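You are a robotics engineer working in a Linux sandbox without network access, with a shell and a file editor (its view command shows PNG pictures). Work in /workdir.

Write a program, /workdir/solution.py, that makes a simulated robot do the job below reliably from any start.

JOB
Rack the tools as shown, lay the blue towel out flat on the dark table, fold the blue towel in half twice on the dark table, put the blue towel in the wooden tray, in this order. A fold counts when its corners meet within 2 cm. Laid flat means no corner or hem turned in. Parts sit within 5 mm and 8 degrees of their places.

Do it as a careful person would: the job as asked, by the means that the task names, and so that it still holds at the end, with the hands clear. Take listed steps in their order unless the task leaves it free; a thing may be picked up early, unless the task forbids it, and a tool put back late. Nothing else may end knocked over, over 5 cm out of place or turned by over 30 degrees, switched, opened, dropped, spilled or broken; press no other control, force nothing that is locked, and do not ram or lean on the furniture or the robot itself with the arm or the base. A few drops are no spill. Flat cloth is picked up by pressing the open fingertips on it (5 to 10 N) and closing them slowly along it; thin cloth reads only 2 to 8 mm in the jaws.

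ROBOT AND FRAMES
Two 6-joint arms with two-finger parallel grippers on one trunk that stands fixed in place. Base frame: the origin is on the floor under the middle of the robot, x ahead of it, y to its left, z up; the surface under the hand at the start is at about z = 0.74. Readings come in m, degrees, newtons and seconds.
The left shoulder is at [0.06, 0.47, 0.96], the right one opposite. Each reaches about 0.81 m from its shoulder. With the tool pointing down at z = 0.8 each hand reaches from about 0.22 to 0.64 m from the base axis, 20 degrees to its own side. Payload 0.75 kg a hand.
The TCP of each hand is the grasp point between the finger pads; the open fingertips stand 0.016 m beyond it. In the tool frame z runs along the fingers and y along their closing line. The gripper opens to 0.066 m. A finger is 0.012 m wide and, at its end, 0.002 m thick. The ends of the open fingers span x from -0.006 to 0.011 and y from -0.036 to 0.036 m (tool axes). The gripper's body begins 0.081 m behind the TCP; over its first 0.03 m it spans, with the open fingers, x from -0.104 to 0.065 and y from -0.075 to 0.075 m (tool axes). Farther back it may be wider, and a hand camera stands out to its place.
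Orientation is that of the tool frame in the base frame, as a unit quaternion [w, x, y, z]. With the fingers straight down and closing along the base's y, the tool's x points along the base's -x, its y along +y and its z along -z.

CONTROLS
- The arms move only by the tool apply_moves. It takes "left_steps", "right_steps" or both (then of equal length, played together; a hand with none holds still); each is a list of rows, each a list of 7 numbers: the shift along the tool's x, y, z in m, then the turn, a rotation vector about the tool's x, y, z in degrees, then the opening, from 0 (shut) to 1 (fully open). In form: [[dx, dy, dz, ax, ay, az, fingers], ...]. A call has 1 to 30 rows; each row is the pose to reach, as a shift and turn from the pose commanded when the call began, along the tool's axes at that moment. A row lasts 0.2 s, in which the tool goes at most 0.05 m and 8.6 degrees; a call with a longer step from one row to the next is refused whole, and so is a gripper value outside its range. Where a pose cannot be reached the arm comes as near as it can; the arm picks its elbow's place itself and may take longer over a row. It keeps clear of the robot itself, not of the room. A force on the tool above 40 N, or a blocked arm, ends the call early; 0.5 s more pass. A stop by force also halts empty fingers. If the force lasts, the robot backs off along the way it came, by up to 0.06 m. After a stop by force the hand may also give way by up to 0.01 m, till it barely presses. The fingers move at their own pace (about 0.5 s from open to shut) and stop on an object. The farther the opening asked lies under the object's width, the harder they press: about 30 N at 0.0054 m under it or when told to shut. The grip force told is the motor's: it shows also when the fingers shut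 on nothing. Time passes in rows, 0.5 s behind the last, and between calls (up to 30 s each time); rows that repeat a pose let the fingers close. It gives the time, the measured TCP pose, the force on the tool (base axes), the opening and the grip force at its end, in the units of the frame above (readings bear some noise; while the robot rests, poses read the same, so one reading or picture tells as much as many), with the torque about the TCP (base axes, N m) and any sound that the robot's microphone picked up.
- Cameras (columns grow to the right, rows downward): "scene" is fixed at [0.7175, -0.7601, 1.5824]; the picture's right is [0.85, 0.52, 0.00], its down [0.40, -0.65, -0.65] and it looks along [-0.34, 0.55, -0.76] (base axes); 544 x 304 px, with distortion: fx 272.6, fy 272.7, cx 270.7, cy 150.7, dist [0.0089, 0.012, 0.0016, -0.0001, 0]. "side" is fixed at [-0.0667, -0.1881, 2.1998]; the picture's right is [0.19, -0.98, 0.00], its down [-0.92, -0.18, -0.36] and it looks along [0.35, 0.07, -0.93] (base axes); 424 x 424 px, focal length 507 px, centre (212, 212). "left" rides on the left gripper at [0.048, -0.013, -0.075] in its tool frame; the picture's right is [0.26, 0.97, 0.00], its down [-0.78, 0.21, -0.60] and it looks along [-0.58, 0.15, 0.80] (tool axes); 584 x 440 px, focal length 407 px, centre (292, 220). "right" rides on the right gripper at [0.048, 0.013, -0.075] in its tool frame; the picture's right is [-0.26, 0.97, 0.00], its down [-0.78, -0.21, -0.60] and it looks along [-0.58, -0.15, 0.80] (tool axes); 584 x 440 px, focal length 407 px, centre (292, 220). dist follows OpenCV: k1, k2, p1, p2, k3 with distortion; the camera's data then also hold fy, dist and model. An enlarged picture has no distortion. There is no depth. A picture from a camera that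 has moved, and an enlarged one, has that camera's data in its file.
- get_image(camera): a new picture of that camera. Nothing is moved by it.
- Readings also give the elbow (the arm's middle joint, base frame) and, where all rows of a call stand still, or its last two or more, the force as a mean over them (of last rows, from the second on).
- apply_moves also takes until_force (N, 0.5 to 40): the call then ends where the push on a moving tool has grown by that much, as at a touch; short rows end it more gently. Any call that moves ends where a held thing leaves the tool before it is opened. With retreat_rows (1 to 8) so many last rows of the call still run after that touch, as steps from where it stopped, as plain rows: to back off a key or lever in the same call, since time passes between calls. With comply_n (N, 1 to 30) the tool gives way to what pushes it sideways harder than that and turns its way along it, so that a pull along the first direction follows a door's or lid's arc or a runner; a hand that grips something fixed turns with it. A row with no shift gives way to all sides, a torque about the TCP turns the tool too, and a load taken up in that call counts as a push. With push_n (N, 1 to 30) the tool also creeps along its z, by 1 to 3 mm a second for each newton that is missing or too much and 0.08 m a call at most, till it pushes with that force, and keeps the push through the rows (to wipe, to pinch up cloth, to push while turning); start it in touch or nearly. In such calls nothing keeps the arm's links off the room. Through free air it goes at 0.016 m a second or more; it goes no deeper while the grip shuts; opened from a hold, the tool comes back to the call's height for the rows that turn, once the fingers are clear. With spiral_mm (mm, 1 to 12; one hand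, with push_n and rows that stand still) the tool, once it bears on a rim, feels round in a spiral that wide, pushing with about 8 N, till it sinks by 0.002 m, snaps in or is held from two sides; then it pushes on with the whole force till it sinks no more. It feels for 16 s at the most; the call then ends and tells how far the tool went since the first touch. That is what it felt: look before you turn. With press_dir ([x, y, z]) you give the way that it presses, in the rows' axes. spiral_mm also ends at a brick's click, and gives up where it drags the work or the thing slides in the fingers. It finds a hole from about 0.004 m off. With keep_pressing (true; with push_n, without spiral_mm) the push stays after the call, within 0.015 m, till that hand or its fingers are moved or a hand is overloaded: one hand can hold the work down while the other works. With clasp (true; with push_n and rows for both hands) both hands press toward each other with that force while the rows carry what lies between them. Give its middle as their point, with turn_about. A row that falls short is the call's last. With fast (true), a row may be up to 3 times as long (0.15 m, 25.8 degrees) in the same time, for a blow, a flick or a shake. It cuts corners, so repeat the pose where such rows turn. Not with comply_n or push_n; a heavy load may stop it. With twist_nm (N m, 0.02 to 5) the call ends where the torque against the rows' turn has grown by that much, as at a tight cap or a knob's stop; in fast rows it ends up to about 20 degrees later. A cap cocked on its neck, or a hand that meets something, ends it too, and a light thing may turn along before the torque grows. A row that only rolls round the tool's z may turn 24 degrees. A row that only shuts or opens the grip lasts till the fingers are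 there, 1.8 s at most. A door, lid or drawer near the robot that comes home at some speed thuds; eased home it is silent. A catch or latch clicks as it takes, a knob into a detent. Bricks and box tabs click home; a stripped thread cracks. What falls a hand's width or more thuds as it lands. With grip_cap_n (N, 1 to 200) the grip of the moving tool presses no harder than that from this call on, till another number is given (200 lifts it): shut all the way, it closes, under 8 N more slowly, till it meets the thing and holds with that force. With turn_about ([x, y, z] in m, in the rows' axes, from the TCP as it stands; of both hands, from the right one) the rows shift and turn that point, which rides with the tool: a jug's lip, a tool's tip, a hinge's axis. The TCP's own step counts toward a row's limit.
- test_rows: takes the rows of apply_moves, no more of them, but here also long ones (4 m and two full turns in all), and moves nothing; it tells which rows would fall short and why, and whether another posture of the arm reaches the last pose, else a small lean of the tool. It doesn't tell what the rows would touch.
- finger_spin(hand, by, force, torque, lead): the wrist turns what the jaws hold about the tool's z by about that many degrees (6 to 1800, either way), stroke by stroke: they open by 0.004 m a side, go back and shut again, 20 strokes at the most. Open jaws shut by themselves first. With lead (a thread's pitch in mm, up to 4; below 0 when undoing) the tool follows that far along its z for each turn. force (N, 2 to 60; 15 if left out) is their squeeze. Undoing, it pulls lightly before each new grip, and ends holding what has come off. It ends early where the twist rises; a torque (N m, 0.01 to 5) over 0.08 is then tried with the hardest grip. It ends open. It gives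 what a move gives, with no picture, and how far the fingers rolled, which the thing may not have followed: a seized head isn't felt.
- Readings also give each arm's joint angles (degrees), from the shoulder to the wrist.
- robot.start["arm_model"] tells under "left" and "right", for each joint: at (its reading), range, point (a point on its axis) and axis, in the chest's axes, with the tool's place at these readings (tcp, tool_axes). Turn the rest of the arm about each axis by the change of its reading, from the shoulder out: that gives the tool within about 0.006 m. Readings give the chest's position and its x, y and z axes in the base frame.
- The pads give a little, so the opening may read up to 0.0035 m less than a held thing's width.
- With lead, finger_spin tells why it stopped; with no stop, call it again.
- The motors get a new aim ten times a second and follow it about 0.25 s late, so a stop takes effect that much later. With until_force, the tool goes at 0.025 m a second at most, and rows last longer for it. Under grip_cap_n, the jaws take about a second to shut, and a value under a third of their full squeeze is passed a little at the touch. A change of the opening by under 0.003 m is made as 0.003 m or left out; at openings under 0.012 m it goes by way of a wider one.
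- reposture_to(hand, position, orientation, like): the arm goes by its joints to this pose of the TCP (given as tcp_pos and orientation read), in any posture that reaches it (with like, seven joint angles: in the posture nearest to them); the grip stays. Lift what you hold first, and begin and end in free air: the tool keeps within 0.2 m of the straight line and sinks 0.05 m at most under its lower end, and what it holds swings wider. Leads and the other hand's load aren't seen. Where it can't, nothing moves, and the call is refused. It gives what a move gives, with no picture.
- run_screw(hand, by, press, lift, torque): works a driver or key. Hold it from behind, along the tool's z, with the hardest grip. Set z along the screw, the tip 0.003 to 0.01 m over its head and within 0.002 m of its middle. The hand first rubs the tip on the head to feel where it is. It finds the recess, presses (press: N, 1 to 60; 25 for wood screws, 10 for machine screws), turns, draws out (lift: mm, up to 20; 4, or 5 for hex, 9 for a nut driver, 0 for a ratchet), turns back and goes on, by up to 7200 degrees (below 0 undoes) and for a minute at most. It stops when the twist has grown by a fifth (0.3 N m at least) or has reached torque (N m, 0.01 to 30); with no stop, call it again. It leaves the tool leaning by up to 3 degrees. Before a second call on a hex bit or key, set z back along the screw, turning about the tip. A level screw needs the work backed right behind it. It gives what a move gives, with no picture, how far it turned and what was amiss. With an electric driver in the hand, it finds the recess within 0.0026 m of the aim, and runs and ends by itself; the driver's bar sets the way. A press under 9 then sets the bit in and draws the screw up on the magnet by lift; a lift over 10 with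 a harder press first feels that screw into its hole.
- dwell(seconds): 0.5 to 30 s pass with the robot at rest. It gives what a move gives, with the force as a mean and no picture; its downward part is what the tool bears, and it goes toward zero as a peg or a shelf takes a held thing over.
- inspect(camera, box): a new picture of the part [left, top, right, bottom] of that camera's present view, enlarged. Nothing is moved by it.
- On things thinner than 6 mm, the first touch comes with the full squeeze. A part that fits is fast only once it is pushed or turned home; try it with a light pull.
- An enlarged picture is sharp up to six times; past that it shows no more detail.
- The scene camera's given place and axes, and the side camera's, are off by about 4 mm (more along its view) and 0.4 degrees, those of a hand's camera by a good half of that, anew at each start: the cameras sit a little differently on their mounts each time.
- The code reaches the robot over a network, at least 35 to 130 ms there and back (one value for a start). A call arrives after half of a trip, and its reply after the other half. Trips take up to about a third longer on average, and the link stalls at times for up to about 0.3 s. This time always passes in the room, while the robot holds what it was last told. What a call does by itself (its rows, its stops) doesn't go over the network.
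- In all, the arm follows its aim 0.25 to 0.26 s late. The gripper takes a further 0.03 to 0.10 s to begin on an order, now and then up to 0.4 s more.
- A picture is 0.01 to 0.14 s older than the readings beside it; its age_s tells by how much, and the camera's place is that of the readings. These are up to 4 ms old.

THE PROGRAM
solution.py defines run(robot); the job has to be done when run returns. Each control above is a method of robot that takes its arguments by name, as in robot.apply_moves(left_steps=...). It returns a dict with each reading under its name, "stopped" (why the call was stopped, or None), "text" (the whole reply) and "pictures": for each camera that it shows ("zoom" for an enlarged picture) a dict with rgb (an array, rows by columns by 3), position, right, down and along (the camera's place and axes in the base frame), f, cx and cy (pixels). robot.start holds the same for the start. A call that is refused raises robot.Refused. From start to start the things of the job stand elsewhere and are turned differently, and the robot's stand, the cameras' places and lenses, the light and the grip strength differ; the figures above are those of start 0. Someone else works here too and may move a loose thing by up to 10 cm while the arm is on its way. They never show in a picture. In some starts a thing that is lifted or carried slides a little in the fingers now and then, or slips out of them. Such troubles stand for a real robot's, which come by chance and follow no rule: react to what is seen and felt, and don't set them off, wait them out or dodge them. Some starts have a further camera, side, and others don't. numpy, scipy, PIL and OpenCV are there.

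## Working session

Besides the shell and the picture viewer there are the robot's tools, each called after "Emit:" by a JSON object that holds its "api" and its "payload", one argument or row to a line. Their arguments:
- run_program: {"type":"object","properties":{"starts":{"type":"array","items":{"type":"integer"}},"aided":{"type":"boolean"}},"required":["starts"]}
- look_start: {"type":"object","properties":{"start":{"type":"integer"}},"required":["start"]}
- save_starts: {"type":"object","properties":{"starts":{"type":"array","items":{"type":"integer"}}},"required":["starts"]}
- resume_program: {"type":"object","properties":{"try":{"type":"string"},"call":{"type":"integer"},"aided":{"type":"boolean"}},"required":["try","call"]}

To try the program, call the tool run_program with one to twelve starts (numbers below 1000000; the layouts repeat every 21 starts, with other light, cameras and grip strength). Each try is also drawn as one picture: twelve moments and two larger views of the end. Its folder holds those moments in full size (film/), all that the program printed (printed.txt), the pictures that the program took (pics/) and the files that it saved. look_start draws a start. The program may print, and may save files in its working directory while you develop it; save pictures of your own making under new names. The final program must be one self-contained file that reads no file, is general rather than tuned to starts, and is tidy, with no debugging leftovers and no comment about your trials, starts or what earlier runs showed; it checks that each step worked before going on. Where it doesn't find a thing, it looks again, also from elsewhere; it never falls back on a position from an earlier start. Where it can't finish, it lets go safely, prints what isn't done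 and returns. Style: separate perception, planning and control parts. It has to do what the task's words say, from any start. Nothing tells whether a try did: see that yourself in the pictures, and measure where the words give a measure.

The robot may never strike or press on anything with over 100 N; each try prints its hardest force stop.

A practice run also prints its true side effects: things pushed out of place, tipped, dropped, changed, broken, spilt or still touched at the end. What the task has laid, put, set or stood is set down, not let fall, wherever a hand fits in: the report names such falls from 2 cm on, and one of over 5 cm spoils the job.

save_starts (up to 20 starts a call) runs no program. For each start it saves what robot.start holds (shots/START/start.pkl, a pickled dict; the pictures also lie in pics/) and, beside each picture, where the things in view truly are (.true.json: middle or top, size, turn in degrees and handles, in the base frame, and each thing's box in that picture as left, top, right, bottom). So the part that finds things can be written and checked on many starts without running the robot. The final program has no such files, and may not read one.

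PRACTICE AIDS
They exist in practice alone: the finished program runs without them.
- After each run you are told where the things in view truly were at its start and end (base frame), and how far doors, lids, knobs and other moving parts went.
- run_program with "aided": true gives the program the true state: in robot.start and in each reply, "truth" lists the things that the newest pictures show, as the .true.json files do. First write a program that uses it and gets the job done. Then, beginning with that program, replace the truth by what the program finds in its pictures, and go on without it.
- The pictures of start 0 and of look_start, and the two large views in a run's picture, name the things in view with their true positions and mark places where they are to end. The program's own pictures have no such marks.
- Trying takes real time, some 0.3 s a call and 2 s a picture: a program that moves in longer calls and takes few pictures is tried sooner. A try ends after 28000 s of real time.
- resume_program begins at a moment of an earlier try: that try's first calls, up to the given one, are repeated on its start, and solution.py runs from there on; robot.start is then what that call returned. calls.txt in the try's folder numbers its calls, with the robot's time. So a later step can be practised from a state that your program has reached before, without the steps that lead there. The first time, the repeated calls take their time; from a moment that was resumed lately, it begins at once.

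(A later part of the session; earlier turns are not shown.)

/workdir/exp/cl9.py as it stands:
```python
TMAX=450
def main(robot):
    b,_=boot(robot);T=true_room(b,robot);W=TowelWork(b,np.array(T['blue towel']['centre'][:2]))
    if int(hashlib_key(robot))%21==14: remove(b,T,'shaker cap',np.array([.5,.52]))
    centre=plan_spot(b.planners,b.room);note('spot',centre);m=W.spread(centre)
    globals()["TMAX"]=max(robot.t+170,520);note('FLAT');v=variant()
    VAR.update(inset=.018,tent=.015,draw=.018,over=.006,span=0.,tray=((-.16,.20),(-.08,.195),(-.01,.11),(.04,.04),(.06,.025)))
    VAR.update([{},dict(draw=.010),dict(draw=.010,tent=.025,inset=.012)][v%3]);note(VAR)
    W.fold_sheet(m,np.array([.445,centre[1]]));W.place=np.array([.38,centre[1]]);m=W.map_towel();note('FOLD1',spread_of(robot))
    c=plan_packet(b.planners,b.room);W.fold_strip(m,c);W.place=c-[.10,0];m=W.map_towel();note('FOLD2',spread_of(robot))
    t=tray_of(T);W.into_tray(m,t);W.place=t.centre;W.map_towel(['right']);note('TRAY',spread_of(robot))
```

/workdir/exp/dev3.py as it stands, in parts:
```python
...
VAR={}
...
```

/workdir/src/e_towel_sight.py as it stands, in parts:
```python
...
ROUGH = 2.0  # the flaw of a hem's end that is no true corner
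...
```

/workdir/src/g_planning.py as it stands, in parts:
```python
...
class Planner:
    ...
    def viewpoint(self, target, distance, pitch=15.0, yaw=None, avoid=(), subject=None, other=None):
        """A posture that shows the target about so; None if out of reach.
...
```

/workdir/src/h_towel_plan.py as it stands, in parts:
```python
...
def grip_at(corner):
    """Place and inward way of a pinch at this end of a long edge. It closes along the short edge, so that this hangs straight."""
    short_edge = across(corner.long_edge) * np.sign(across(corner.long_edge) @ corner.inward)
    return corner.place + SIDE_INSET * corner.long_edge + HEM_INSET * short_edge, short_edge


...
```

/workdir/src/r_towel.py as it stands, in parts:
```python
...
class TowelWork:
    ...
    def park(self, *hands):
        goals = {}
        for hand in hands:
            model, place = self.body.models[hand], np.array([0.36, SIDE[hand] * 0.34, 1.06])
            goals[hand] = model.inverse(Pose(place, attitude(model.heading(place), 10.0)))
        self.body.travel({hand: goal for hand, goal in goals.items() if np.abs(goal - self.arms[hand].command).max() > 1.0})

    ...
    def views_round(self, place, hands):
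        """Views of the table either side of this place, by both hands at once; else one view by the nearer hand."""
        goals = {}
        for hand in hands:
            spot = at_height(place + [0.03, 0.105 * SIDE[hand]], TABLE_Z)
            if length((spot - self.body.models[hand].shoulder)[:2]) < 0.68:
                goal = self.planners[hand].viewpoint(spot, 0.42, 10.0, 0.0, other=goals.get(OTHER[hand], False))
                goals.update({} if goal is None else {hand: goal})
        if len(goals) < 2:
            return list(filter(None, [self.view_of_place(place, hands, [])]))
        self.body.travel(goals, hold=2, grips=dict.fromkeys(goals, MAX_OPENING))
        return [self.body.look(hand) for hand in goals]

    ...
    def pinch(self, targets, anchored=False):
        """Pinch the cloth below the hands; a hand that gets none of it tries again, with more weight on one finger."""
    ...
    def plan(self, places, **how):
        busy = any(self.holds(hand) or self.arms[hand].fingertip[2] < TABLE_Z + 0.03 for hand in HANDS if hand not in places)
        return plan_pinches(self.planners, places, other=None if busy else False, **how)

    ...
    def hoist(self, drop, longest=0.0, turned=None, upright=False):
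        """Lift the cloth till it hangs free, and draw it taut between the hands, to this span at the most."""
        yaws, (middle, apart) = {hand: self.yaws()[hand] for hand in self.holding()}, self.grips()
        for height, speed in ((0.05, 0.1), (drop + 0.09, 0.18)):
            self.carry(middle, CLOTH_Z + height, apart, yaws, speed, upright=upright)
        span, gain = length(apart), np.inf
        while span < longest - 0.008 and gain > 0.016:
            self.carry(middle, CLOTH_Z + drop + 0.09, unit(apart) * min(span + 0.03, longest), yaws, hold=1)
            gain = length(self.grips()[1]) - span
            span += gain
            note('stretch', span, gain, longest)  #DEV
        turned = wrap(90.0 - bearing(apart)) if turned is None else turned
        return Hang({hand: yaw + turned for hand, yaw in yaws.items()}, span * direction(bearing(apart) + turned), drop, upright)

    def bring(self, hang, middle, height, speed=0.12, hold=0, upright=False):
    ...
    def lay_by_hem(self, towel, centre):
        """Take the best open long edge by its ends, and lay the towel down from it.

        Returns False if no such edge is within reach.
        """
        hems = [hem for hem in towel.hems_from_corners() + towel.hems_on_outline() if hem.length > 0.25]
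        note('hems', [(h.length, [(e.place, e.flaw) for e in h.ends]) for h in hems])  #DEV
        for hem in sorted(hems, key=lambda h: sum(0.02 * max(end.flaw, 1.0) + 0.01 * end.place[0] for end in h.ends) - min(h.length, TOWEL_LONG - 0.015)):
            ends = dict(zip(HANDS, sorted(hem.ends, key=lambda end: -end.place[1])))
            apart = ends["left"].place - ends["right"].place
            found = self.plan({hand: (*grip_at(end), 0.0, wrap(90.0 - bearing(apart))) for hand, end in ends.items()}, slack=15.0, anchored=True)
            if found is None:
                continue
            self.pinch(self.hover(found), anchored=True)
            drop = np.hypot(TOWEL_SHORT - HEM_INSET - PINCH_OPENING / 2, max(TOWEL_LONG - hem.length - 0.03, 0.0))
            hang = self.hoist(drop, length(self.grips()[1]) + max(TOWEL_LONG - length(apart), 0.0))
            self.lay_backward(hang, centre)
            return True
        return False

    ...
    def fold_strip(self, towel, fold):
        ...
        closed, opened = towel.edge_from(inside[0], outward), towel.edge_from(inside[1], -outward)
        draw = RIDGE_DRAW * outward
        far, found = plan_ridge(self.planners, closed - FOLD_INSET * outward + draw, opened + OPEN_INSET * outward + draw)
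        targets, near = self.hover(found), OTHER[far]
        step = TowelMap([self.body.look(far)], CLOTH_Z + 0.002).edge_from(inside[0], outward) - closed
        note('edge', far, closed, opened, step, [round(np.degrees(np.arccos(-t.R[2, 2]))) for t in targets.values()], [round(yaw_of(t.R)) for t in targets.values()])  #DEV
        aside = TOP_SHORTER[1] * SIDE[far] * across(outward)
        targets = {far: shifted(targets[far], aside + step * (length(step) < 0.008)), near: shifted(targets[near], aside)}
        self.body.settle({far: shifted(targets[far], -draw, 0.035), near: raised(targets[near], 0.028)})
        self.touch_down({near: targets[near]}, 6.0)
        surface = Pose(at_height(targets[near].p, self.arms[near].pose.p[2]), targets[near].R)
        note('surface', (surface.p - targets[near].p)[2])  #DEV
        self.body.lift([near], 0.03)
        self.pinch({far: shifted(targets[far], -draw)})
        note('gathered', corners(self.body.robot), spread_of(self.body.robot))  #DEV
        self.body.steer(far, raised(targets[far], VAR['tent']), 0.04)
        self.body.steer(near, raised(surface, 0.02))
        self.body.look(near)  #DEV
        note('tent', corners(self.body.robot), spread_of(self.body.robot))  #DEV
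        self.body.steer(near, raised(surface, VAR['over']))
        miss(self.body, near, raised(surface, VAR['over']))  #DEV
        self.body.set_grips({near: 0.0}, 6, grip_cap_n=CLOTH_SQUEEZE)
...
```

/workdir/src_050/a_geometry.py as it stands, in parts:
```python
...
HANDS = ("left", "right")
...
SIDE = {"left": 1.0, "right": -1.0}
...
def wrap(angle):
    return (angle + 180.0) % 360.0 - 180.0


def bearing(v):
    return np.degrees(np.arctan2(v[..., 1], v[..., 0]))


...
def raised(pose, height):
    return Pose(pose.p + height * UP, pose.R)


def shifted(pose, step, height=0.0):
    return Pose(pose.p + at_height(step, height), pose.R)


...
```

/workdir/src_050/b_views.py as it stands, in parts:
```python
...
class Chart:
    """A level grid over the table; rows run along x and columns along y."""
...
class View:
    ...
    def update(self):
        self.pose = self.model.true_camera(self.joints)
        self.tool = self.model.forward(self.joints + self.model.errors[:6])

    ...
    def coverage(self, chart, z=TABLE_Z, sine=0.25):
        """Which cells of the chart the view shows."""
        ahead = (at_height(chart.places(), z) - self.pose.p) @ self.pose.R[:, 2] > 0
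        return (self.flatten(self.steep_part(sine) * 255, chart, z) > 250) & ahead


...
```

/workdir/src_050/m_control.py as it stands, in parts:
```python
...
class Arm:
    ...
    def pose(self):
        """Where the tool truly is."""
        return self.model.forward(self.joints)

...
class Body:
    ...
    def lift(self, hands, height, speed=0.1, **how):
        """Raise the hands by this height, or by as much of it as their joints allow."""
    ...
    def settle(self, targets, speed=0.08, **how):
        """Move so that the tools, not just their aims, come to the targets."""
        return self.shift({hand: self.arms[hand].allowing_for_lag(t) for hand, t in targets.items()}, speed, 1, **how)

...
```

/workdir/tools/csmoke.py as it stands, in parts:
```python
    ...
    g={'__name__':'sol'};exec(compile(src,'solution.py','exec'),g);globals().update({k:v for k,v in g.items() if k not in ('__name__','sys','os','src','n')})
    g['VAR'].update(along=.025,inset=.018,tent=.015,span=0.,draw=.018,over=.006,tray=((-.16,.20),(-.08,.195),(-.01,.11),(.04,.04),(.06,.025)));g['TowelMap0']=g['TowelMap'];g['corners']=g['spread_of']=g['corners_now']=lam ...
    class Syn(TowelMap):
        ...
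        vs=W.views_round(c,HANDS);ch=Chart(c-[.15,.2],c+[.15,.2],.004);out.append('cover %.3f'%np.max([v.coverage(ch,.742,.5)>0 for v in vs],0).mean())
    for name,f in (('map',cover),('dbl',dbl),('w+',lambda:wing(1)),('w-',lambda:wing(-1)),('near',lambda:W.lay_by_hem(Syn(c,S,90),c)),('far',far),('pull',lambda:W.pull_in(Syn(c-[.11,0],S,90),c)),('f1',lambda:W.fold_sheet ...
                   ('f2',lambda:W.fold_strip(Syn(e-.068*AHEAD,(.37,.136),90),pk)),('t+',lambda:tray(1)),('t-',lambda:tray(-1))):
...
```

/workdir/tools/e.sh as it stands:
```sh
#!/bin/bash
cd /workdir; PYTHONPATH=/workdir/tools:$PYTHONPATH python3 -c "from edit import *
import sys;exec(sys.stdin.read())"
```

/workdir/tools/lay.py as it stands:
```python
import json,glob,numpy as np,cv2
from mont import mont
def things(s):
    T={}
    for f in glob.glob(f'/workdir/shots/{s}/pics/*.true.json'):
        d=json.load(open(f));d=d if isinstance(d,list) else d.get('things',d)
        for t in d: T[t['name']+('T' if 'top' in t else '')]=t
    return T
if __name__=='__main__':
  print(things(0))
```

```bash
cd /workdir; cat src/q_rack.py src/p_survey.py exp/r1.py exp/dev.py exp/dev2.py exp/dev3.py | cut -c1-220
```

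```text
# ======================================================================================
# Control: racking the tools
# ======================================================================================

# Shifts from a seat's estimated place at which a part is tried, one after the other.
SEAT_SEARCH = 0.0025 * direction(np.arange(6) * 144.0)


class Hold:
    """A part in a hand. Its pose in the tool frame follows the changes that the hand's pictures show."""

    def __init__(self, name, hand, held, origin, view):
        self.name, self.hand, self.held, self.origin = name, hand, held, origin
        self.shape, self.pivot = SHAPES[name], PARTS[name].pivot
        self.seen = align_held(self.shape, held, self.pivot, view, 0.0015)

    def update(self, view):
        before = self.seen.pose
        unmoved = fit_of(self.shape, within(view.tool, before), [view])
        starts = [(0.0, 0.001)] + [(drop, 0.003) for drop in (0.0, 0.007, 0.014, 0.021) if unmoved < 0.75 * self.seen.fit]
        found = max((align_held(self.shape, Pose(before.p - drop * view.tool.R[2], before.R), self.pivot, view, slide) for drop, slide in starts),
                    key=lambda found: found.fit)
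        self.log = '%.2f %.2f %.2f' % (self.seen.fit, unmoved, found.fit)  #DEV
        if found.fit > max(unmoved + 0.12, 0.7 * self.seen.fit):
            R = found.pose.R @ before.R.T
            self.held, self.seen = within(Pose(found.pose.p - R @ before.p, R), self.held), found


class Racking:
    """Brings the parts to their seats one by one."""

    def __init__(self, body, things):
        self.body, self.arms, self.planners = body, body.arms, body.planners
        self.things, self.poses = things, things.poses
        self.racked = []
        self.rests = {hand: arm.command for hand, arm in self.arms.items()}
        self.worker = self.watch_box = None

    def check_grip(self, hand, name):
        if not 0.55 * PARTS[name].width < self.arms[hand].width < PARTS[name].width + 0.006:
            raise Slip

    def hover(self, hand, tool, opening):
        self.body.travel({hand: self.body.models[hand].inverse(tool)}, hold=2, grips={hand: opening}, gap=0.02,
                         opening=max(opening, self.arms[hand].width))

    def rise(self, hand, height):
        """Go plumb up, as far as the joints allow of this height."""
        arm = self.arms[hand]
        ease = arm.model.ease(arm.model.straight(arm.joints, raised(arm.pose, height)))
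        self.body.steer(hand, raised(arm.pose, height * np.cumprod(ease[1:] > min(ease[0], 0.0) - 1.0).mean()))

    def sight(self, name, view, shift):
        """Note the standing thing's place afresh from this view."""
        found = align_standing(SHAPES[name], self.poses[name], [view], shift)
        note('sight', name, round(found.fit, 2), (found.pose.p - self.poses[name].p) * 1e3)  #DEV
        if found.fit < LEAST_FIT[name]:
            raise Slip
        self.things.put(name, found.pose)

    def look_past(self, hold, update=True):
        """A view from the hand, with its part marked as blocking it; first see how that lies in the fingers now."""
        self.check_grip(hold.hand, hold.name)
        view = self.body.look(hold.hand)
        if update and PARTS[hold.name].free_axis == 2:
            was = hold.held  #DEV
            hold.update(view)
            now = hold.held; note('held', hold.log, *(() if now is was else (((now.p + now.R @ hold.pivot - was.p - was.R @ hold.pivot) * 1e3).round(1), to_rotvec(now.R @ was.R.T).round(1), told(self.body, hold.name, wit
        self.planners[hold.hand].load = load_of(hold.name, hold.held)
        view.hide(outline_of(hold.shape, within(view.tool, hold.held)), 3)
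        return view

    def pick(self, name, move):
        """Take the part from where it stands, and lift it."""
        hand, part, arm = move.hand, PARTS[name], self.arms[move.hand]

        def grasp():
            return tool_for(name, self.poses[name], move.held, move.spin)

        self.hover(hand, raised(grasp(), HOVER + 0.01), opening_for(name, PICK_SPARE))
        self.sight(name, self.body.look(hand), 0.004)
        entry = TIP_LENGTH - (move.held.p + move.held.R @ part.pivot)[2] + SHAPES[name].height - part.pivot[2] + 0.002
        self.body.steer(hand, raised(grasp(), entry + 0.016))
        self.sight(name, self.body.look(hand), 0.002)
        self.body.home_in(hand, raised(grasp(), entry), (arm.width - part.width) / 4)
        if self.body.sink(hand, grasp(), 4.5)[0] > 0.004:
            self.rise(hand, HOVER)
            raise Slip
        self.body.set_grips({hand: part.width + 0.002}, grip_cap_n=NO_CAP)
        self.body.set_grips({hand: 0.0})
        self.check_grip(hand, name)
        held = relative(arm.pose, self.poses[name])
        hold = Hold(name, hand, Pose(held.p - [0.0, (held.p + held.R @ part.pivot)[1], 0.0], held.R), self.poses[name], self.body.look(hand))
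        note('gripped %.4f fit %.2f' % (arm.width, hold.seen.fit), ((hold.seen.pose.p + hold.seen.pose.R @ part.pivot - hold.held.p - hold.held.R @ part.pivot) * 1e3).round(1), told(self.body, name, within(arm.pose, hold
        self.things.forget(name)
        if name == "spoon":
            self.body.room.solids.setdefault("spoon rest", [Solid(hold.origin.p, TABLE_Z + REST_TOP, (0.05, 0.016), bearing(hold.origin.R[:, 0]))])
        self.rise(hand, HOVER)
        self.look_past(hold)
        return hold

    def move_stand(self, pose):
        """Note a new place of the stand, with what is in it."""
        before = self.poses["stand"]
        for name in ["stand"] + self.racked:
            self.things.put(name, within(pose, relative(before, self.poses[name])))

    def follow_stand(self, view):
        """Note the stand's place afresh if the view shows it clearly. Returns False if it is plainly not there."""
        for name in self.racked:
            view.hide(outline_of(SHAPES[name], self.poses[name]), 3)
        shown = view.sees(outline_of(SHAPES["stand"], self.poses["stand"])).sum()
        found = align_standing(SHAPES["stand"], self.poses["stand"], [view], 0.0012)
        note('stand %.2f %d' % (found.fit, shown), ((found.pose.p - self.poses['stand'].p) * 1e3).round(1), told(self.body, 'stand', found.pose))  #DEV
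        if found.fit > 0.6 and shown > 15:
            self.move_stand(found.pose)
        return found.fit > 0.3 or shown < 60

    def find_stand(self):
        """Look for the stand round its last place."""
        group = {name: self.poses[name] for name in ["stand"] + self.racked}
        for name in self.racked:
            self.things.forget(name)
        found = self.things.relocate("stand", group["stand"].p, 0.16 * bool(self.racked)) and self.poses["stand"]
        self.poses.update(group)
        self.move_stand(found or group["stand"])

    def side_view(self, name):
        """An enlarged view of the part's seat from the idle hand; None if that cannot see it."""
        hand, rim = OTHER[self.worker], raised(seat_of(name, self.poses), PARTS[name].depth).p
        if self.watch_box is None:
            view = self.things.view_of(rim, 0.26, 55.0, hands=[hand], subject=below(name) + ("stand",))
            if view is None:
                return None
            self.watch_box = view.box_round(rim + 0.01 * UP, 0.06)
        view = self.body.look(hand, self.watch_box)
        for other in set(self.racked) - set(below(name)):
            if length((self.poses[other].p - view.pose.p)[:2]) < length((rim - view.pose.p)[:2]):
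                view.hide(outline_of(SHAPES[other], self.poses[other]), 3)
        return view

    def back_off(self, hold, on_rim):
        """Lift a part that does not go in. Returns whether it was seen how far off it stood, and its hold put right by that."""
        name, arm, part = hold.name, self.arms[hold.hand], PARTS[hold.name]
        tool, touching = arm.pose, on_rim and part.free_axis == 2 and self.side_view(name)
        seat = seat_of(name, self.poses)
        self.rise(hold.hand, seat.p[2] + part.depth + 0.033 - within(tool, hold.held).p[2])
        self.look_past(hold)
        if not touching:
            return False
        clear = self.side_view(name)
        clear.hide(outline_of(hold.shape, within(arm.pose, hold.held)), 6)
        support = align_end(SHAPES[part.support], self.poses[part.support], clear, top=True)
        skew = seat_of(name, {part.support: support.pose}).p - seat.p
        expected = within(tool, hold.held)
        hide_edges_of(touching, clear)
        foot = align_end(hold.shape, Pose(at_height(expected.p + skew, seat.p[2] + part.depth), expected.R), touching, top=False)
        note('SIDE %.2f %.2f' % (support.fit, foot.fit), 'skew', (skew * 1e3).round(1), 'off', ((foot.pose.p - skew - seat.p) * 1e3).round(1), 'was', ((expected.p - seat.p) * 1e3).round(1))  #DEV
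        if min(support.fit, foot.fit) < 0.28:
            return False
        hold.held = relative(tool, Pose(foot.pose.p - skew, expected.R))
        return True

    def insert(self, hold):
        """Bring the held part over its seat, and down into it. Returns whether it has gone home."""
        name, hand, part = hold.name, hold.hand, PARTS[hold.name]

        def home(shift=(0.0, 0.0)):
            seat = seat_of(name, self.poses)
            return tool_for(name, Pose(seat.p + at_height(shift, 0.0), seat.R), hold.held, spin)

        for _ in range(3):
            spin = placing_spin(self.planners[hand], name, seat_of(name, self.poses), hold.held)[0]
            self.hover(hand, raised(home(), part.depth + 0.033), 0.0)
            if self.follow_stand(self.look_past(hold)):
                break
            self.find_stand()
        self.body.steer(hand, raised(home(), part.depth + 0.018))
        self.follow_stand(self.look_past(hold, update=False))
        seen, self.watch_box = True, None
        for count, shift in enumerate(SEAT_SEARCH):
            shift = shift * (0.3 if seen else 1.0) * (count > seen)
            if VAR.get('skew') and not count: shift = np.array(VAR['skew'])  #DEV
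            self.body.home_in(hand, raised(home(shift), part.depth), 0.0008)
            self.check_grip(hand, name)
            self.body.look(hand); note('above', offset(self.body, name))  #DEV
            left, click = self.body.sink(hand, home(shift), 4.0 + 3.0 * count * part.clicks + 2.0 * (part.free_axis != 2), 0.01)
            if part.clicks and not click and left < 0.6 * part.depth:
                left, click = self.body.sink(hand, home(shift), min(18.0 + 5.0 * count, 28.0), 0.008)
            self.body.look(hand); note('in %.1f' % (left * 1e3), click, offset(self.body, name))  #DEV
            if click or (not part.clicks and left < 0.45 * min(part.depth, 0.011)):
                return True
            seen = self.back_off(hold, abs(left - part.depth) < 0.005)
        return False

    def put_back(self, hold, pose, spin):
        """Stand the held part where it was taken from."""
        tool = tool_for(hold.name, pose, hold.held, spin)
        self.hover(hold.hand, raised(tool, HOVER), 0.0)
        self.body.steer(hold.hand, raised(tool, 0.008))
        self.body.sink(hold.hand, tool, 3.0, 0.02)
        self.body.set_grips({hold.hand: PARTS[hold.name].width + 0.003}, 4)
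        self.let_go(hold.hand, hold.name)

    def stand_back(self, hand):
        if np.abs(self.arms[hand].command - self.rests[hand]).max() > 2.0:
            self.body.travel({hand: self.rests[hand]})

    def let_go(self, hand, name):
        self.planners[hand].load = np.zeros((0, 4))
        self.body.set_grips({hand: opening_for(name, 0.005)})
        self.rise(hand, HOVER + 0.01)

    def is_seated(self, name, hand):
        """Whether the part shows at its seat, from where the hand is or else from a better place."""
        self.things.put(name, seat_of(name, self.poses))
        self.racked.append(name)
        for pitch in (None, 10.0, 25.0)[PARTS[name].free_axis != 2:]:
            view = self.body.look(hand) if pitch is None else self.things.view_of(self.poses[name].p, 0.24, pitch)
            if view is None:
                continue
            shown = Slice(SHAPES[name], TABLE_Z + STAND_TOP - self.poses[name].p[2], 1.0)
            found = align_standing(shown, self.poses[name], [view], 0.002)
            if pitch is not None:
                self.follow_stand(view)
            off = found.pose.p - seat_of(name, self.poses).p
            note('check %.2f' % found.fit, (off @ self.poses['stand'].R * 1e3).round(1), told(self.body, name, found.pose), 'SEAT', seated(self.body, name))  #DEV
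            if found.fit > 0.8 * LEAST_FIT[name] and length(off) < 0.006:
                self.things.put(name, found.pose)
                return True
        self.racked.remove(name)
        return False

    def try_move(self, name, move):
        """Whether the part is in its seat after this move."""
        note('== RACK', name, move.hand, move.spin, round(move.cost, 1), 'tilt %.0f' % np.degrees(np.arccos(-move.held.R[2, 2])))  #DEV
        self.worker = move.hand
        self.stand_back(OTHER[move.hand])
        try:
            hold = self.pick(name, move)
            if self.insert(hold):
                self.let_go(move.hand, name)
                return self.is_seated(name, move.hand)
            self.stand_back(OTHER[move.hand])
            self.put_back(hold, hold.origin, move.spin)
        except Slip:
            note('SLIP', traceback.format_exc().split('\n')[-5].strip(), self.arms[move.hand].width, self.body.robot.truth.get(NAMES[name]))  #DEV
            self.planners[move.hand].load = np.zeros((0, 4))
        return False

    def rack(self, name):
        """Bring the part to its seat."""
        for _ in range(5):
            if name not in self.poses and self.things.search([name], []):
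                raise Trouble("the %s is not found" % name)
            move = plan_move(self.planners, name, self.poses[name], seat_of(name, self.poses))
            if move and self.try_move(name, move):
                return
            self.things.relocate(name, self.poses[name].p if name in self.poses else self.arms[move.hand].pose.p)
        raise Trouble("the %s cannot be brought to its place" % name)

# ======================================================================================
# Control: first look round
# ======================================================================================

# Views for the calibration and the first search: spot on the table (y toward the hand's own
# side), yaw (toward that side), pitch, distance and lean.
SURVEY = (((0.46, 0.06), -55.0, 32.0, 0.42, 0.0),
          ((0.47, 0.16), -100.0, 18.0, 0.38, 10.0),
          ((0.42, 0.36), -120.0, 12.0, 0.38, -10.0),
          ((0.58, 0.26), -25.0, 28.0, 0.40, 12.0),
          ((0.38, 0.22), -20.0, 2.0, 0.34, -12.0),
          ((0.45, 0.44), 35.0, 15.0, 0.38, 0.0),
          ((0.55, 0.46), 0.0, 26.0, 0.40, -12.0),
          ((0.38, 0.50), -15.0, 10.0, 0.42, 0.0),
          ((0.38, 0.48), -85.0, 10.0, 0.42, 0.0))


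def survey(body):
    """Look over the table with both hands and calibrate the arms on those views."""
    views = []
    for (x, y), yaw, pitch, distance, lean in SURVEY:
        goals = {hand: model.inverse(model.looking_at((x, SIDE[hand] * y, TABLE_Z), SIDE[hand] * yaw, pitch, distance, SIDE[hand] * lean))
                 for hand, model in body.models.items()}
        body.glide(goals, hold=2, grips=dict.fromkeys(HANDS, MAX_OPENING))
        views += [body.look(hand) for hand in HANDS]
    matches = calibrate(body.models, views)
    body.room.wall_y = free_width(views)
    return views, matches


# Where on the table each thing is sought at first, as two corners, and the least fit by which it counts as seen.
TOOL_AREA = ((0.27, -0.15), (0.72, 0.66))
AREAS = dict(dict.fromkeys(SHAPES, TOOL_AREA), leaflet=((0.60, -0.20), (0.95, 0.60)), tray=((0.30, -0.65), (0.72, -0.05)))
LEAST_FIT = dict(dict.fromkeys(SHAPES, 0.5), stand=0.7, strainer=0.42, spoon=0.28)


class Things:
    """Where the rigid things are, as last seen; the room's solids follow."""

    def __init__(self, body):
        self.body, self.poses = body, {}

    def put(self, name, pose):
        self.poses[name] = pose
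        self.body.room.solids[name] = solids_of(SHAPES[name], pose)

    def forget(self, name):
        self.poses.pop(name, None)
        self.body.room.solids.pop(name, None)

    def view_of(self, target, distance, pitch=15.0, avoid=(), hands=HANDS, subject=None):
        """A view from the nearer hand that can take it, or None."""
        for hand in sorted(hands, key=lambda hand: length(target - self.body.models[hand].shoulder)):
            planner = self.body.planners[hand]
            goal = planner.viewpoint(target, distance, pitch, avoid=avoid, subject=subject)
            if goal is not None:
                self.body.travel({hand: goal}, hold=2, grips=None if len(planner.load) else {hand: MAX_OPENING})
                return self.body.look(hand)
        return None

    def seek(self, name, views, area):
        """Whether the views show the thing standing in that area; if so, its pose is noted."""
        taken = [solid for other, solids in self.body.room.solids.items() if other != name for solid in solids]
        found = find(SHAPES[name], views, *area, taken)
        note('seek', name, found and (round(found.fit, 2), found.pose.p))  #DEV
        if found is None or found.fit < LEAST_FIT[name]:
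            return False
        self.put(name, found.pose)
        return True

    def search(self, names, views):
        """Find these things in the views, and look for the missing ones from further places. Returns those not found."""
        missing = [name for name in names if not self.seek(name, views, AREAS[name])]
        for pitch, along, out in product((25.0, 8.0), (0.75, 0.5, 0.25), (0.15, 0.7)):
            if not missing:
                break
            low, high = np.array(AREAS[missing[0]])
            view = self.view_of(at_height(low + (out, along) * (high - low), TABLE_Z), 0.36, pitch)
            views = views + [view] * (view is not None)
            missing = [name for name in missing if not (view and any(self.seek(name, some, AREAS[name]) for some in ([view], views)))]
        return missing

    def relocate(self, name, near, height=0.0):
        """Whether a thing that is not where it was is found again: round this place at first, else anywhere."""
        self.forget(name)
        self.body.room.solids[name] = [Solid(near, TABLE_Z + max(SHAPES[name].height, height), radius=0.1 + SHAPES[name].reach)]
        views = []
        for pitch in (12.0, 28.0):
            view = self.view_of(at_height(near, TABLE_Z), 0.36, pitch, [view.pose.p for view in views])
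            views += [view] * (view is not None)
        return (bool(views) and self.seek(name, views, (near[:2] - 0.14, near[:2] + 0.14))) or not self.search([name], views)


SURVEY_ALWAYS=True;TMAX=520
def main(robot):
    b,views=boot(robot);note('wall',b.room.wall_y);X=Things(b);note('missing',X.search(list(SHAPES),views));K=Racking(b,X)
    for n in PARTS:
        try: K.rack(n)
        except (Slip,Trouble) as e: note('FAIL',n,repr(e),traceback.format_exc().split('\n')[-4:-3]);b.look('left');b.look('scene');break
import pickle, time, os, sys, traceback
np.set_printoptions(precision=4,suppress=True,linewidth=200)
class Spy:
    def __init__(s,robot):
        s.r=robot;s.start=robot.start;s.Refused=robot.Refused;s.truth={};s.body=None
        if robot.start.get('t',1)>0:
            z=pickle.load(open('/workdir/cal/start%s.pkl'%hashlib_key(robot),'rb')) if os.path.exists('/workdir/cal/start%s.pkl'%hashlib_key(robot)) else pickle.load(open('/workdir/shots/%s/start.pkl'%hashlib_key(robot),
            s.start={**z,**robot.start,'pictures':z['pictures'],'arm_model':z['arm_model']}
        elif int(hashlib_key(robot))>39: pickle.dump(dict(robot.start),open('/workdir/cal/start%s.pkl'%hashlib_key(robot),'wb'))
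        s.f=open('log.stream','wb');s.n=0;s.t=robot.start.get('t',0);s.rec('start',{},s.start,0)
    def rec(s,name,k,r,w):
        d=dict(r);d['pictures']={c:{a:(cv2.imencode('.png',v)[1] if a=='rgb' else v) for a,v in p.items()} for c,p in r.get('pictures',{}).items()};d['wall']=w
        if s.body: d['errors']={h:m.errors.copy() for h,m in s.body.models.items()}
        for t in r.get('truth') or []: s.truth[t['name']+('T' if 'top' in t else '')]=t
        s.t=r.get('t',s.t)
        pickle.dump((name,k,d),s.f);s.f.flush()
    def __getattr__(s,name):
        def f(**k):
            if s.t>globals().get('TMAX',1e9): raise SystemExit('time cap')
            t=time.time();r=getattr(s.r,name)(**k);s.n+=1;s.rec(name,k,r,time.time()-t)
            ex={a:b for a,b in r.items() if not a.startswith(('left_','right_','chest','truth','text','pictures','taken','stops so','stopped in')) and 'joints allow' not in a and a!='t' and b}
            if ex: note('   !',ex)
            return r
        return f
_F=None;SPY=None
def note(*a):
    global _F
    if _F is None: _F=open('o.txt','w')
    print(f'[{SPY.n} {SPY.t:.0f}s]' if SPY else '',*a,file=_F,flush=True)
def show(b,h,tag=''):
    a=b.arms[h];note(tag,h,'pos',(a.pose.p*1e3).round(1),'lag',((a.pose.p-a.aim.p)*1e3).round(1),'F',a.force.round(1),'w',a.width,b.reply[h+'_finger_force'])
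def run(robot):
    global SPY
    SPY=Spy(robot);t=time.time();c=time.process_time()
    try: main(SPY)
    except SystemExit as e: note(e)
    except BaseException: note(traceback.format_exc());print(traceback.format_exc()[-200:])
    print('wall %.0f cpu %.0f'%(time.time()-t,time.process_time()-c))
def boot(robot):
    b=Body(robot);robot.body=b;cv2.setNumThreads(1)
    f='/workdir/cal/%s.pkl'%hashlib_key(robot)
    if robot.start['t']>0:
        for h,e in pickle.load(open(f,'rb')).items(): b.models[h].errors=e
        for h in HANDS:
            b.arms[h].command_known=False
            if b.arms[h].width<.015: b.arms[h].grip=0
        return b,None
    if os.path.exists(f) and not globals().get('SURVEY_ALWAYS'):
        for h,e in pickle.load(open(f,'rb')).items(): b.models[h].errors=e
        return b,None
    views,m=survey(b);note('matches',m,*[b.models[h].errors.round(3) for h in HANDS])
    pickle.dump({h:b.models[h].errors for h in HANDS},open(f,'wb'))
    return b,views
def hashlib_key(robot): return os.path.basename(os.getcwd()).split('start')[1].split('_')[0]
def true_room(b,robot):
    import sys;sys.path.insert(0,'/workdir/tools');from lay import things
    T=things(int(hashlib_key(robot))%21);T.update(things(int(hashlib_key(robot))%21+21) if int(hashlib_key(robot))%21<19 else {})
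    for n,t in T.items():
        if 'size' in t and 'centre' in t:
            s=t['size'];b.room.solids[n]=[Solid(t['centre'],t['foot_top_z'][1],(0,0),0,s[0]/2) if s[0]==s[1] else Solid(t['centre'],t['foot_top_z'][1],(s[0]/2,s[1]/2),t['yaw'])]
    t=T['wooden tray'];b.room.solids['wooden tray']=solids_of(SHAPES['tray'],Pose(at_height(t['centre'],TABLE_Z),turn(2,t['yaw'])))
    return T
def corners(robot): return ' '.join(str(c) for c in (np.array(robot.truth['blue towel']['own_corners'])*1000).round().astype(int))+' open %s'%robot.truth['blue towel']['lies_open'] if 'blue towel' in robot.truth else ''
def plan_pinch(pl,*a,**k):
    c=pinch_choices(pl,*a,**k);return (0,c[0]) if c else None
def tc(robot,k=None):
    c=np.array(robot.truth['blue towel']['own_corners']);return c if k is None else c[k]
def snap(b,h,tag=''):
    b.look(h);note(tag,'w %.4f'%b.arms[h].width,'F',b.arms[h].force.round(0),'tip',(b.arms[h].fingertip*1e3).round(0),corners(b.robot))
def ramp(b,grips,step=.005,hold=0):
    n=max(int(np.ceil(max(abs(b.arms[h].grip-g) for h,g in grips.items())/step)),1)
    qv=np.outer(np.arange(n+hold)%2,np.eye(6)[5])*0.8
    b.play({h:b.arms[h].command+qv for h in grips},{h:np.append(np.linspace(b.arms[h].grip,g,n+1)[1:],[g]*hold) for h,g in grips.items()})
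def down(b,h,place,closing,opening,depth=-.005,slack=10):
    f=plan_pinch(b.planners[h],place,direction(closing),slack=slack,other=False);t=b.models[h].forward(f[1].posture)
    b.travel({h:b.models[h].inverse(raised(t,.06))},hold=1,grips={h:opening},gap=.015)
    for z in (.025,.008,depth): b.settle({h:raised(t,z)})
    return t
def move(b,h,d,speed=.06,**k):
    a=b.arms[h].aim;b.shift({h:Pose(a.p+np.array(d),a.R)},speed,1,**k)
def variant():
    import fcntl
    with open('/workdir/exp/counter','r+') as f:
        fcntl.flock(f,fcntl.LOCK_EX);n=int(f.read() or 0);f.seek(0);f.write(str(n+1));f.truncate()
    note('variant',n);print('variant',n);return n
def remove(b,T,name,to,h='left'):
    t=T[name];c=np.array(t['centre']);b.room.solids.pop(name)
    f=plan_pinch(b.planners[h],c[:2],direction(0.),slack=90.,z=c[2]-.005,other=False);p=b.models[h].forward(f[1].posture)
    b.travel({h:b.models[h].inverse(raised(p,.09))},hold=1,grips={h:.066},gap=.015);b.settle({h:p});b.set_grips({h:0.});b.lift([h],.15)
    q=Pose(at_height(to,p.p[2]+.01),p.R);b.travel({h:b.models[h].inverse(raised(q,.12))},gap=.01);b.settle({h:q});b.set_grips({h:.066});b.lift([h],.15)
def shove(b,T,name,d,h='left'):
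    t=T[name];c=np.array(t['centre']);b.room.solids.pop(name)
    f=plan_pinch(b.planners[h],c[:2],direction(0.),slack=90.,z=t['foot_top_z'][1],other=False);p=b.models[h].forward(f[1].posture)
    b.travel({h:b.models[h].inverse(raised(p,.05))},hold=1,grips={h:.02},gap=.015);b.settle({h:raised(p,.01)});b.settle({h:raised(p,-.006)});move(b,h,d);b.lift([h],.1)
def edge_pinch(b,W,h,edge,way,d=.036,out=.012,L=5.,F=8.,an=1):
    a=b.arms[h];op=d+out
    f=plan_pinch(b.planners[h],edge+(d-op/2)*way,way,slack=0.,other=False);t=b.models[h].forward(f[1].posture);s=f[1].inner;W.inner[h]=s
    t=raised(tool_at(t.p+t.R@FINGERTIP,t.R@turn(0,-s*L)),op/2*abs(np.sin(np.radians(L)))-.002)
    b.travel({h:b.models[h].inverse(raised(t,.035))},hold=1,grips={h:op},gap=.005)
    for z in (.01,-.001): b.settle({h:raised(t,z)})
    b.press([h],F,4);l0=s*np.degrees(np.arcsin(a.pose.R[2,1]));b.look(h)
    W.work_fingers([h],np.append(np.linspace(op,0,9)[1:],[0.]*3),F,an,grip_cap_n=15);b.look(h)
    note('edge %.1f/%.0f'%(a.width*1e3,a.squeeze),'lean %.1f'%l0,'tip',(a.fingertip*1e3).round(),'off %.0f'%((a.fingertip[:2]-edge)@way*1e3),corners(b.robot))
VAR={}
def spread_of(robot):
    c=tc(robot);return 'D01 %.0f D23 %.0f D03 %.0f D12 %.0f max %.0f'%(*[1e3*length(c[i]-c[j]) for i,j in ((0,1),(2,3),(0,3),(1,2))],1e3*length(c[:,None]-c).max())
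def tray_of(T):
    t=T['wooden tray'];return Rectangle(np.array(t['centre'][:2]),turn(2,t['yaw'])[:2,:2].T,0)
NAMES={'stand':'tool stand','shaker':'small shaker','strainer':'strainer top','jigger':'copper jigger','muddler':'walnut muddler','spoon':'short bar spoon','cap':'shaker cap','tray':'wooden tray','leaflet':'leaflet'}
def miss(b,h,t,tag=''):
    a=b.arms[h];note('  miss',((a.pose.p-t.p)*1e3).round(1),to_rotvec(a.pose.R@t.R.T).round(1),'F',a.force.round(0),tag)
def told(b,name,pose):
    t=b.robot.truth.get(NAMES[name])
    if not t: return ''
    mid=pose.p+pose.R@(UP*(SHAFT_Z-.001 if name=='spoon' else t['size'][2]/2 if name=='stand' else SHAPES[name].height/2))
    return 'est-true %s tilt %.1f/%s'%(((mid-t['centre'])*1e3).round(1),np.degrees(np.arccos(min(pose.R[2,2],1))),t.get('tilt'))
def seated(b,name):
    T=b.robot.truth;t=T.get(NAMES[name]);s=T.get('tool stand')
    if not(t and s): return ''
    d=(np.array(t['centre'])-s['centre'])@turn(2,s['yaw']);w=HOLES['shaker'][:2] if name in STACK else HOLES[name][:2] if name in HOLES else (0,FORK_Y)
    return '%s foot %.3f tilt %s%s'%(((d[:2]-w)*1e3).round(1),t['foot_top_z'][0],t.get('tilt'),' yaw %.0f'%wrap(t['yaw']-s['yaw']) if name=='spoon' else '')
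def true_wall(b):
    import sys;sys.path.insert(0,'/workdir/tools');from lay import things
    b.room.wall_y=things(int(hashlib_key(None))%21)['dark tableT']['top'][1]+.74
def offset(b,name):
    T=b.robot.truth;t=T.get(NAMES[name]);s=T.get(NAMES[PARTS[name].support])
    if PARTS[name].support=='stand' or not(t and s): return seated(b,name)
    return '%s foot %.3f tilt %s/%s'%(((np.array(t['centre'])-s['centre'])[:2]*1e3).round(1),t['foot_top_z'][0],t.get('tilt'),s.get('tilt'))
def foot_off(b,name):
    T=b.robot.truth;t=T.get(NAMES[name]);s=T.get(NAMES[PARTS[name].support])
    if not(t and s): return ''
    c=np.array(s['centre'])+(turn(2,s['yaw'])@at_height(HOLES[name][:2],0) if name in HOLES else 0)
    return 'TRUE %s tilt %s'%(((np.array(t['centre'])-c)[:2]*1e3).round(1),t.get('tilt'))

def corners_now(W,look=True):
    if look: W.body.look('scene')
    return corners(W.body.robot)
```

```bash
cd /workdir; tools/e.sh <<'EOF'
sub('src/r_towel.py','''            found = self.plan({hand: (*grip_at(end), 0.0, wrap(90.0 - bearing(apart))) for hand, end in ends.items()}, slack=15.0, anchored=True)
''','''            turned = wrap(90.0 - bearing(apart))
            found = self.plan({hand: (*grip_at(end), 0.0, turned, 15.0 if end.flaw < ROUGH else 60.0) for hand, end in ends.items()}, anchored=True)
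''')
sub('src/r_towel.py','''        self.body.settle({far: shifted(targets[far], -draw, 0.035), near: raised(targets[near], 0.028)})
''','''        self.body.settle({far: shifted(targets[far], draw, 0.028), near: raised(targets[near], 0.028)})
''')
sub('src/r_towel.py','''        self.body.lift([near], 0.03)
        self.pinch({far''','''        self.body.lift([near], 0.02)
        self.body.settle({near: shifted(targets[near], -draw - 0.012 * outward, 0.028)})
        self.pinch({far''')
EOF
tools/build.sh exp/cl9.py; cd tools; sed -i 's/draw=.018,//' csmoke.py; ONLY="map w+ w- f2" V=1 python csmoke.py 2>&1 | cut -c1-200 | head -70
```

```text
0 [ 0.415 -0.09 ] crowd 0.00 [ 0.48 -0.08] cover 0.926 map 5 gap 51 w+ 59 gap 56 w- 60 gap 73 f2 48 gap 11 []
1 [ 0.415 -0.055] crowd 1.38 [ 0.48 -0.08] cover 0.905 map 5 gap 47 w+ 60 gap 70 w- 59 gap 58 f2 48 gap 17 []
2 [ 0.415 -0.09 ] crowd 0.00 [ 0.48 -0.08] cover 0.927 map 5 gap 51 w+ 58 gap 124 w- 60 gap 73 f2 48 gap 11 []
3 [0.415 0.055] crowd 0.19 [ 0.48 -0.03] cover 0.886 map 6 gap 48 w+ 60 gap 58 w- 61 gap 70 f2 50 gap 13 []
4 [0.415 0.06 ] crowd 0.00 [ 0.48 -0.03] cover 0.887 map 5 gap 48 w+ 60 gap 58 w- 59 gap 106 f2 50 gap 12 []
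5 [ 0.415 -0.03 ] crowd 0.00 [ 0.48 -0.08] cover 0.884 map 5 gap 40 w+ 60 gap 75 w- 60 gap 57 f2 48 gap 17 []
6 [0.415 0.05 ] crowd 0.00 [ 0.48 -0.06] cover 0.906 map 5 gap 47 w+ 60 gap 52 w- 60 gap 70 f2 50 gap 14 []
7 [ 0.405 -0.055] crowd 0.00 [ 0.48 -0.08] cover 0.903 map 6 gap 47 w+ 59 gap 70 w- 59 gap 57 f2 48 gap 17 []
8 [0.415 0.015] crowd 0.00 [ 0.48 -0.08] cover 0.881 map 5 gap 44 w+ 59 gap 58 w- 61 gap 76 f2 46 gap 15 []
9 [ 0.415 -0.115] crowd 0.00 [ 0.48 -0.08] cover 0.944 map 5 gap 69 w+ 60 gap 50 w- 61 gap 134 f2 47 gap 14 []
10 [0.415 0.005] crowd 0.00 [ 0.48 -0.08] cover 0.882 map 5 gap 45 w+ 60 gap 55 w- 61 gap 91 f2 46 gap 14 []
11 [ 0.415 -0.11 ] crowd 0.15 [ 0.48 -0.08] cover 0.944 map 5 gap 68 w+ 59 gap 134 w- 61 gap 134 f2 49 gap 12 []
12 [ 0.41 -0.02] crowd 0.00 [ 0.48 -0.08] cover 0.904 map 5 gap 46 w+ 59 gap 84 w- 59 gap 48 f2 46 gap 23 []
13 [ 0.405 -0.115] crowd 0.08 [ 0.48 -0.08] cover 0.936 map 5 gap 55 w+ 59 gap 50 w- 60 gap 134 f2 47 gap 14 []
14 [0.405 0.105] crowd 0.00 [0.48 0.  ] cover 0.944 map 5 gap 67 w+ 59 gap 60 w- 58 gap 133 f2 49 gap 12 []
15 [0.415 0.005] crowd 0.00 [ 0.48 -0.08] cover 0.884 map 5 gap 45 w+ 60 gap 55 w- 61 gap 91 f2 46 gap 14 []
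16 [ 0.415 -0.095] crowd 0.00 [ 0.48 -0.08] cover 0.923 map 5 gap 51 w+ 58 gap 129 w- 60 gap 73 f2 48 gap 12 []
17 [ 0.415 -0.005] crowd 0.00 [ 0.48 -0.08] cover 0.858 map 5 gap 45 w+ 60 gap 91 w- 60 gap 55 f2 46 gap 20 []
18 [ 0.415 -0.01 ] crowd 0.00 [ 0.48 -0.08] cover 0.857 map 5 gap 46 w+ 60 gap 86 w- 60 gap 43 f2 46 gap 20 []
19 [ 0.415 -0.075] crowd 0.00 [ 0.48 -0.08] cover 0.894 map 5 gap 42 w+ 58 gap 126 w- 60 gap 58 f2 48 gap 12 []
20 [0.415 0.01 ] crowd 0.00 [ 0.48 -0.08] cover 0.882 map 5 gap 45 w+ 60 gap 55 w- 61 gap 86 f2 46 gap 14 []
```

```bash
cd /workdir; tools/e.sh <<'EOF'
sub('src/r_towel.py','''        self.body.settle({far: shifted(targets[far], draw, 0.028), near: raised(targets[near], 0.028)})
''','''        self.body.settle({hand: raised(target, 0.028) for hand, target in targets.items()})
''')
sub('src/r_towel.py','''place + [0.03, 0.105 * SIDE[hand]]''','''place + [VAR.get('vx', 0.03), VAR.get('vy', 0.105) * SIDE[hand]]''')
sub('src/r_towel.py','''viewpoint(spot, 0.42, 10.0, 0.0, other''','''viewpoint(spot, VAR.get('vd', 0.42), VAR.get('vp', 10.0), VAR.get('vw', 0.0) * SIDE[hand], other''')
EOF
tools/build.sh exp/cl9.py; cd tools; ONLY="f2" V=1 python csmoke.py 0 3 5 14 2>&1 | cut -c1-200 | head -30
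python - <<'EOF'
s=open('csmoke.py').read()
s=s.replace("    for name,f in (('map'","""    if os.environ.get('COV'):
        for vx,vy,vd,vp,vw in eval(os.environ['COV']):
            g['VAR'].update(vx=vx,vy=vy,vd=vd,vp=vp,vw=vw);W.park(*HANDS);t=F.t
            vs=W.views_round(c,HANDS);ch=Chart(c-[.16,.21],c+[.16,.21],.02);M=np.array([v.coverage(ch,.742,.5)>0 for v in vs]);print(n,(vx,vy,vd,vp,vw),len(vs),'cover %.3f both %.2f t %.0f'%(M.max(0).mean(),M.min(0).mean(),F.t-t),[v.pose.p.round(2) for v in vs])
            if os.environ.get('V'):
                for r in (M[0]+2*M[-1])[::-1,::-1]: print(''.join('.LR#'[i] for i in r))
        continue
    for name,f in (('map'""")
open('csmoke.py','w').write(s)
EOF
COV="[(.03,.105,.42,10,0)]" V=1 python csmoke.py 5 17 | cut -c1-200
```

```text
0 [ 0.415 -0.09 ] crowd 0.00 [ 0.48 -0.08] f2 47 gap 9 []
3 [0.415 0.055] crowd 0.19 [ 0.48 -0.03] f2 50 gap 9 []
5 [ 0.415 -0.03 ] crowd 0.00 [ 0.48 -0.08] f2 47 gap 9 []
14 [0.405 0.105] crowd 0.00 [0.48 0.  ] f2 48 gap 9 []
5 (0.03, 0.105, 0.42, 10, 0) 2 cover 0.824 both 0.17 t 3 [array([0.29, 0.06, 1.13]), array([ 0.36, -0.09,  1.08])]
LLLLLLLLLL######RRRRRR
LLLLLLLLLLL####RRRRRRR
LLLLLLLLLLL####RRRRRRR
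LLLLLLLLLLL###RRRRRRRR
LLLLLLLLLLL###RRRRRRRR
LLLLLLLLLLL##RRRRRRRRR
LLLLLLLLLLL##RRRRRRRR.
LLLLL##LLLL#RRRRRRRRR.
LLLL########RRRRRRRRR.
LLLL########RRRRRRRRRR
LLLLLLL####RRRRRRRRRRR
LLLLLLLLLL#########RRR
LLLLLLLLLLLLL#####RRRR
LLLLLLLLLLLLLLLL##RRRR
...................RRR
......................
......................
17 (0.03, 0.105, 0.42, 10, 0) 2 cover 0.791 both 0.21 t 2 [array([0.29, 0.08, 1.13]), array([ 0.34, -0.12,  1.08])]
LLLL###########RRRRR..
LLLLL##########RRRRR..
LLLLLL########RRRRRR..
LLLLLLL#######RRRRRR..
LLLLLLLL#####RRRRRRRR.
LLLLLLLLL####RRRRRRRR.
LLLLLLLLL###RRRRRRRRRR
LLLLLLLLLL##RRRRRRRRRR
LLLLLLLLLLL#RRRRRRRRRR
LLLLLLLLLLLLRRRRRRRRRR
LLLLLLLLLLLLRRRRRRRRRR
LLLLLLLLLLL########RRR
LLLLLLLL##########RR..
LLLLLL##########LL....
.......RRRR...........
......................
......................
```

```bash
cd /workdir/tools; COV="[(-.01,.105,.42,10,0),(-.02,.11,.45,10,0),(-.02,.12,.42,5,0),(-.02,.11,.45,15,-20),(-.02,.11,.45,15,20),(-.03,.13,.45,10,0)]" python csmoke.py 5 17 9 14 3| cut -c1-200
```

```text
5 (-0.01, 0.105, 0.42, 10, 0) 2 cover 0.949 both 0.15 t 3 [array([0.26, 0.03, 1.13]), array([ 0.37, -0.07,  1.09])]
5 (-0.02, 0.11, 0.45, 10, 0) 2 cover 0.981 both 0.23 t 3 [array([0.24, 0.04, 1.16]), array([ 0.33, -0.09,  1.11])]
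5 (-0.02, 0.12, 0.42, 5, 0) 2 cover 0.885 both 0.08 t 4 [array([0.41, 0.04, 1.09]), array([ 0.41, -0.09,  1.16])]
5 (-0.02, 0.11, 0.45, 15, -20) 2 cover 0.979 both 0.38 t 3 [array([0.23, 0.08, 1.16]), array([ 0.27, -0.15,  1.17])]
5 (-0.02, 0.11, 0.45, 15, 20) 2 cover 0.955 both 0.43 t 3 [array([0.24, 0.04, 1.16]), array([ 0.27, -0.18,  1.17])]
5 (-0.03, 0.13, 0.45, 10, 0) 2 cover 0.995 both 0.17 t 3 [array([0.32, 0.06, 1.11]), array([ 0.26, -0.13,  1.17])]
17 (-0.01, 0.105, 0.42, 10, 0) 2 cover 0.914 both 0.20 t 4 [array([0.3 , 0.05, 1.14]), array([ 0.44, -0.06,  1.16])]
17 (-0.02, 0.11, 0.45, 10, 0) 2 cover 0.981 both 0.23 t 3 [array([0.24, 0.06, 1.16]), array([ 0.33, -0.07,  1.11])]
17 (-0.02, 0.12, 0.42, 5, 0) 2 cover 0.885 both 0.09 t 4 [array([0.39, 0.06, 1.09]), array([ 0.42, -0.07,  1.16])]
17 (-0.02, 0.11, 0.45, 15, -20) 2 cover 0.987 both 0.29 t 3 [array([0.23, 0.1 , 1.16]), array([ 0.29, -0.1 ,  1.11])]
17 (-0.02, 0.11, 0.45, 15, 20) 2 cover 1.000 both 0.22 t 3 [array([0.31, 0.04, 1.11]), array([ 0.23, -0.11,  1.16])]
17 (-0.03, 0.13, 0.45, 10, 0) 2 cover 0.973 both 0.16 t 3 [array([0.32, 0.08, 1.11]), array([ 0.27, -0.08,  1.17])]
9 (-0.01, 0.105, 0.42, 10, 0) 2 cover 0.968 both 0.30 t 3 [array([0.22, 0.02, 1.12]), array([ 0.33, -0.18,  1.15])]
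9 (-0.02, 0.11, 0.45, 10, 0) 2 cover 1.000 both 0.30 t 3 [array([0.2 , 0.02, 1.14]), array([ 0.35, -0.14,  1.18])]
9 (-0.02, 0.12, 0.42, 5, 0) 2 cover 0.939 both 0.29 t 3 [array([0.25, 0.06, 1.13]), array([ 0.38, -0.17,  1.16])]
9 (-0.02, 0.11, 0.45, 15, -20) 2 cover 1.000 both 0.37 t 3 [array([0.2 , 0.02, 1.14]), array([ 0.27, -0.22,  1.17])]
9 (-0.02, 0.11, 0.45, 15, 20) 2 cover 1.000 both 0.35 t 3 [array([0.2 , 0.02, 1.14]), array([ 0.27, -0.18,  1.17])]
9 (-0.03, 0.13, 0.45, 10, 0) 2 cover 0.941 both 0.43 t 3 [array([0.25, 0.11, 1.16]), array([ 0.32, -0.18,  1.18])]
14 (-0.01, 0.105, 0.42, 10, 0) 2 cover 0.968 both 0.28 t 3 [array([0.33, 0.15, 1.15]), array([ 0.21, -0.03,  1.12])]
14 (-0.02, 0.11, 0.45, 10, 0) 2 cover 1.000 both 0.30 t 3 [array([0.33, 0.14, 1.18]), array([ 0.19, -0.04,  1.14])]
14 (-0.02, 0.12, 0.42, 5, 0) 2 cover 0.941 both 0.29 t 3 [array([0.37, 0.16, 1.16]), array([ 0.24, -0.07,  1.13])]
14 (-0.02, 0.11, 0.45, 15, -20) 2 cover 1.000 both 0.37 t 3 [array([0.26, 0.21, 1.17]), array([ 0.19, -0.04,  1.14])]
14 (-0.02, 0.11, 0.45, 15, 20) 2 cover 0.917 both 0.53 t 3 [array([0.3 , 0.12, 1.17]), array([ 0.28, -0.13,  1.16])]
14 (-0.03, 0.13, 0.45, 10, 0) 2 cover 0.973 both 0.33 t 3 [array([0.31, 0.17, 1.18]), array([ 0.22, -0.08,  1.16])]
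3 (-0.01, 0.105, 0.42, 10, 0) 2 cover 0.976 both 0.26 t 3 [array([0.35, 0.09, 1.15]), array([ 0.22, -0.06,  1.12])]
3 (-0.02, 0.11, 0.45, 10, 0) 2 cover 0.933 both 0.45 t 2 [array([0.28, 0.11, 1.17]), array([ 0.26, -0.14,  1.16])]
3 (-0.02, 0.12, 0.42, 5, 0) 2 cover 0.853 both 0.09 t 4 [array([0.39, 0.11, 1.16]), array([ 0.42, -0.02,  1.09])]
3 (-0.02, 0.11, 0.45, 15, -20) 2 cover 0.984 both 0.37 t 3 [array([0.27, 0.17, 1.17]), array([ 0.23, -0.06,  1.16])]
3 (-0.02, 0.11, 0.45, 15, 20) 2 cover 0.917 both 0.51 t 2 [array([0.3 , 0.08, 1.17]), array([ 0.28, -0.17,  1.16])]
3 (-0.03, 0.13, 0.45, 10, 0) 2 cover 0.989 both 0.18 t 3 [array([0.35, 0.1 , 1.18]), array([ 0.23, -0.04,  1.16])]
```

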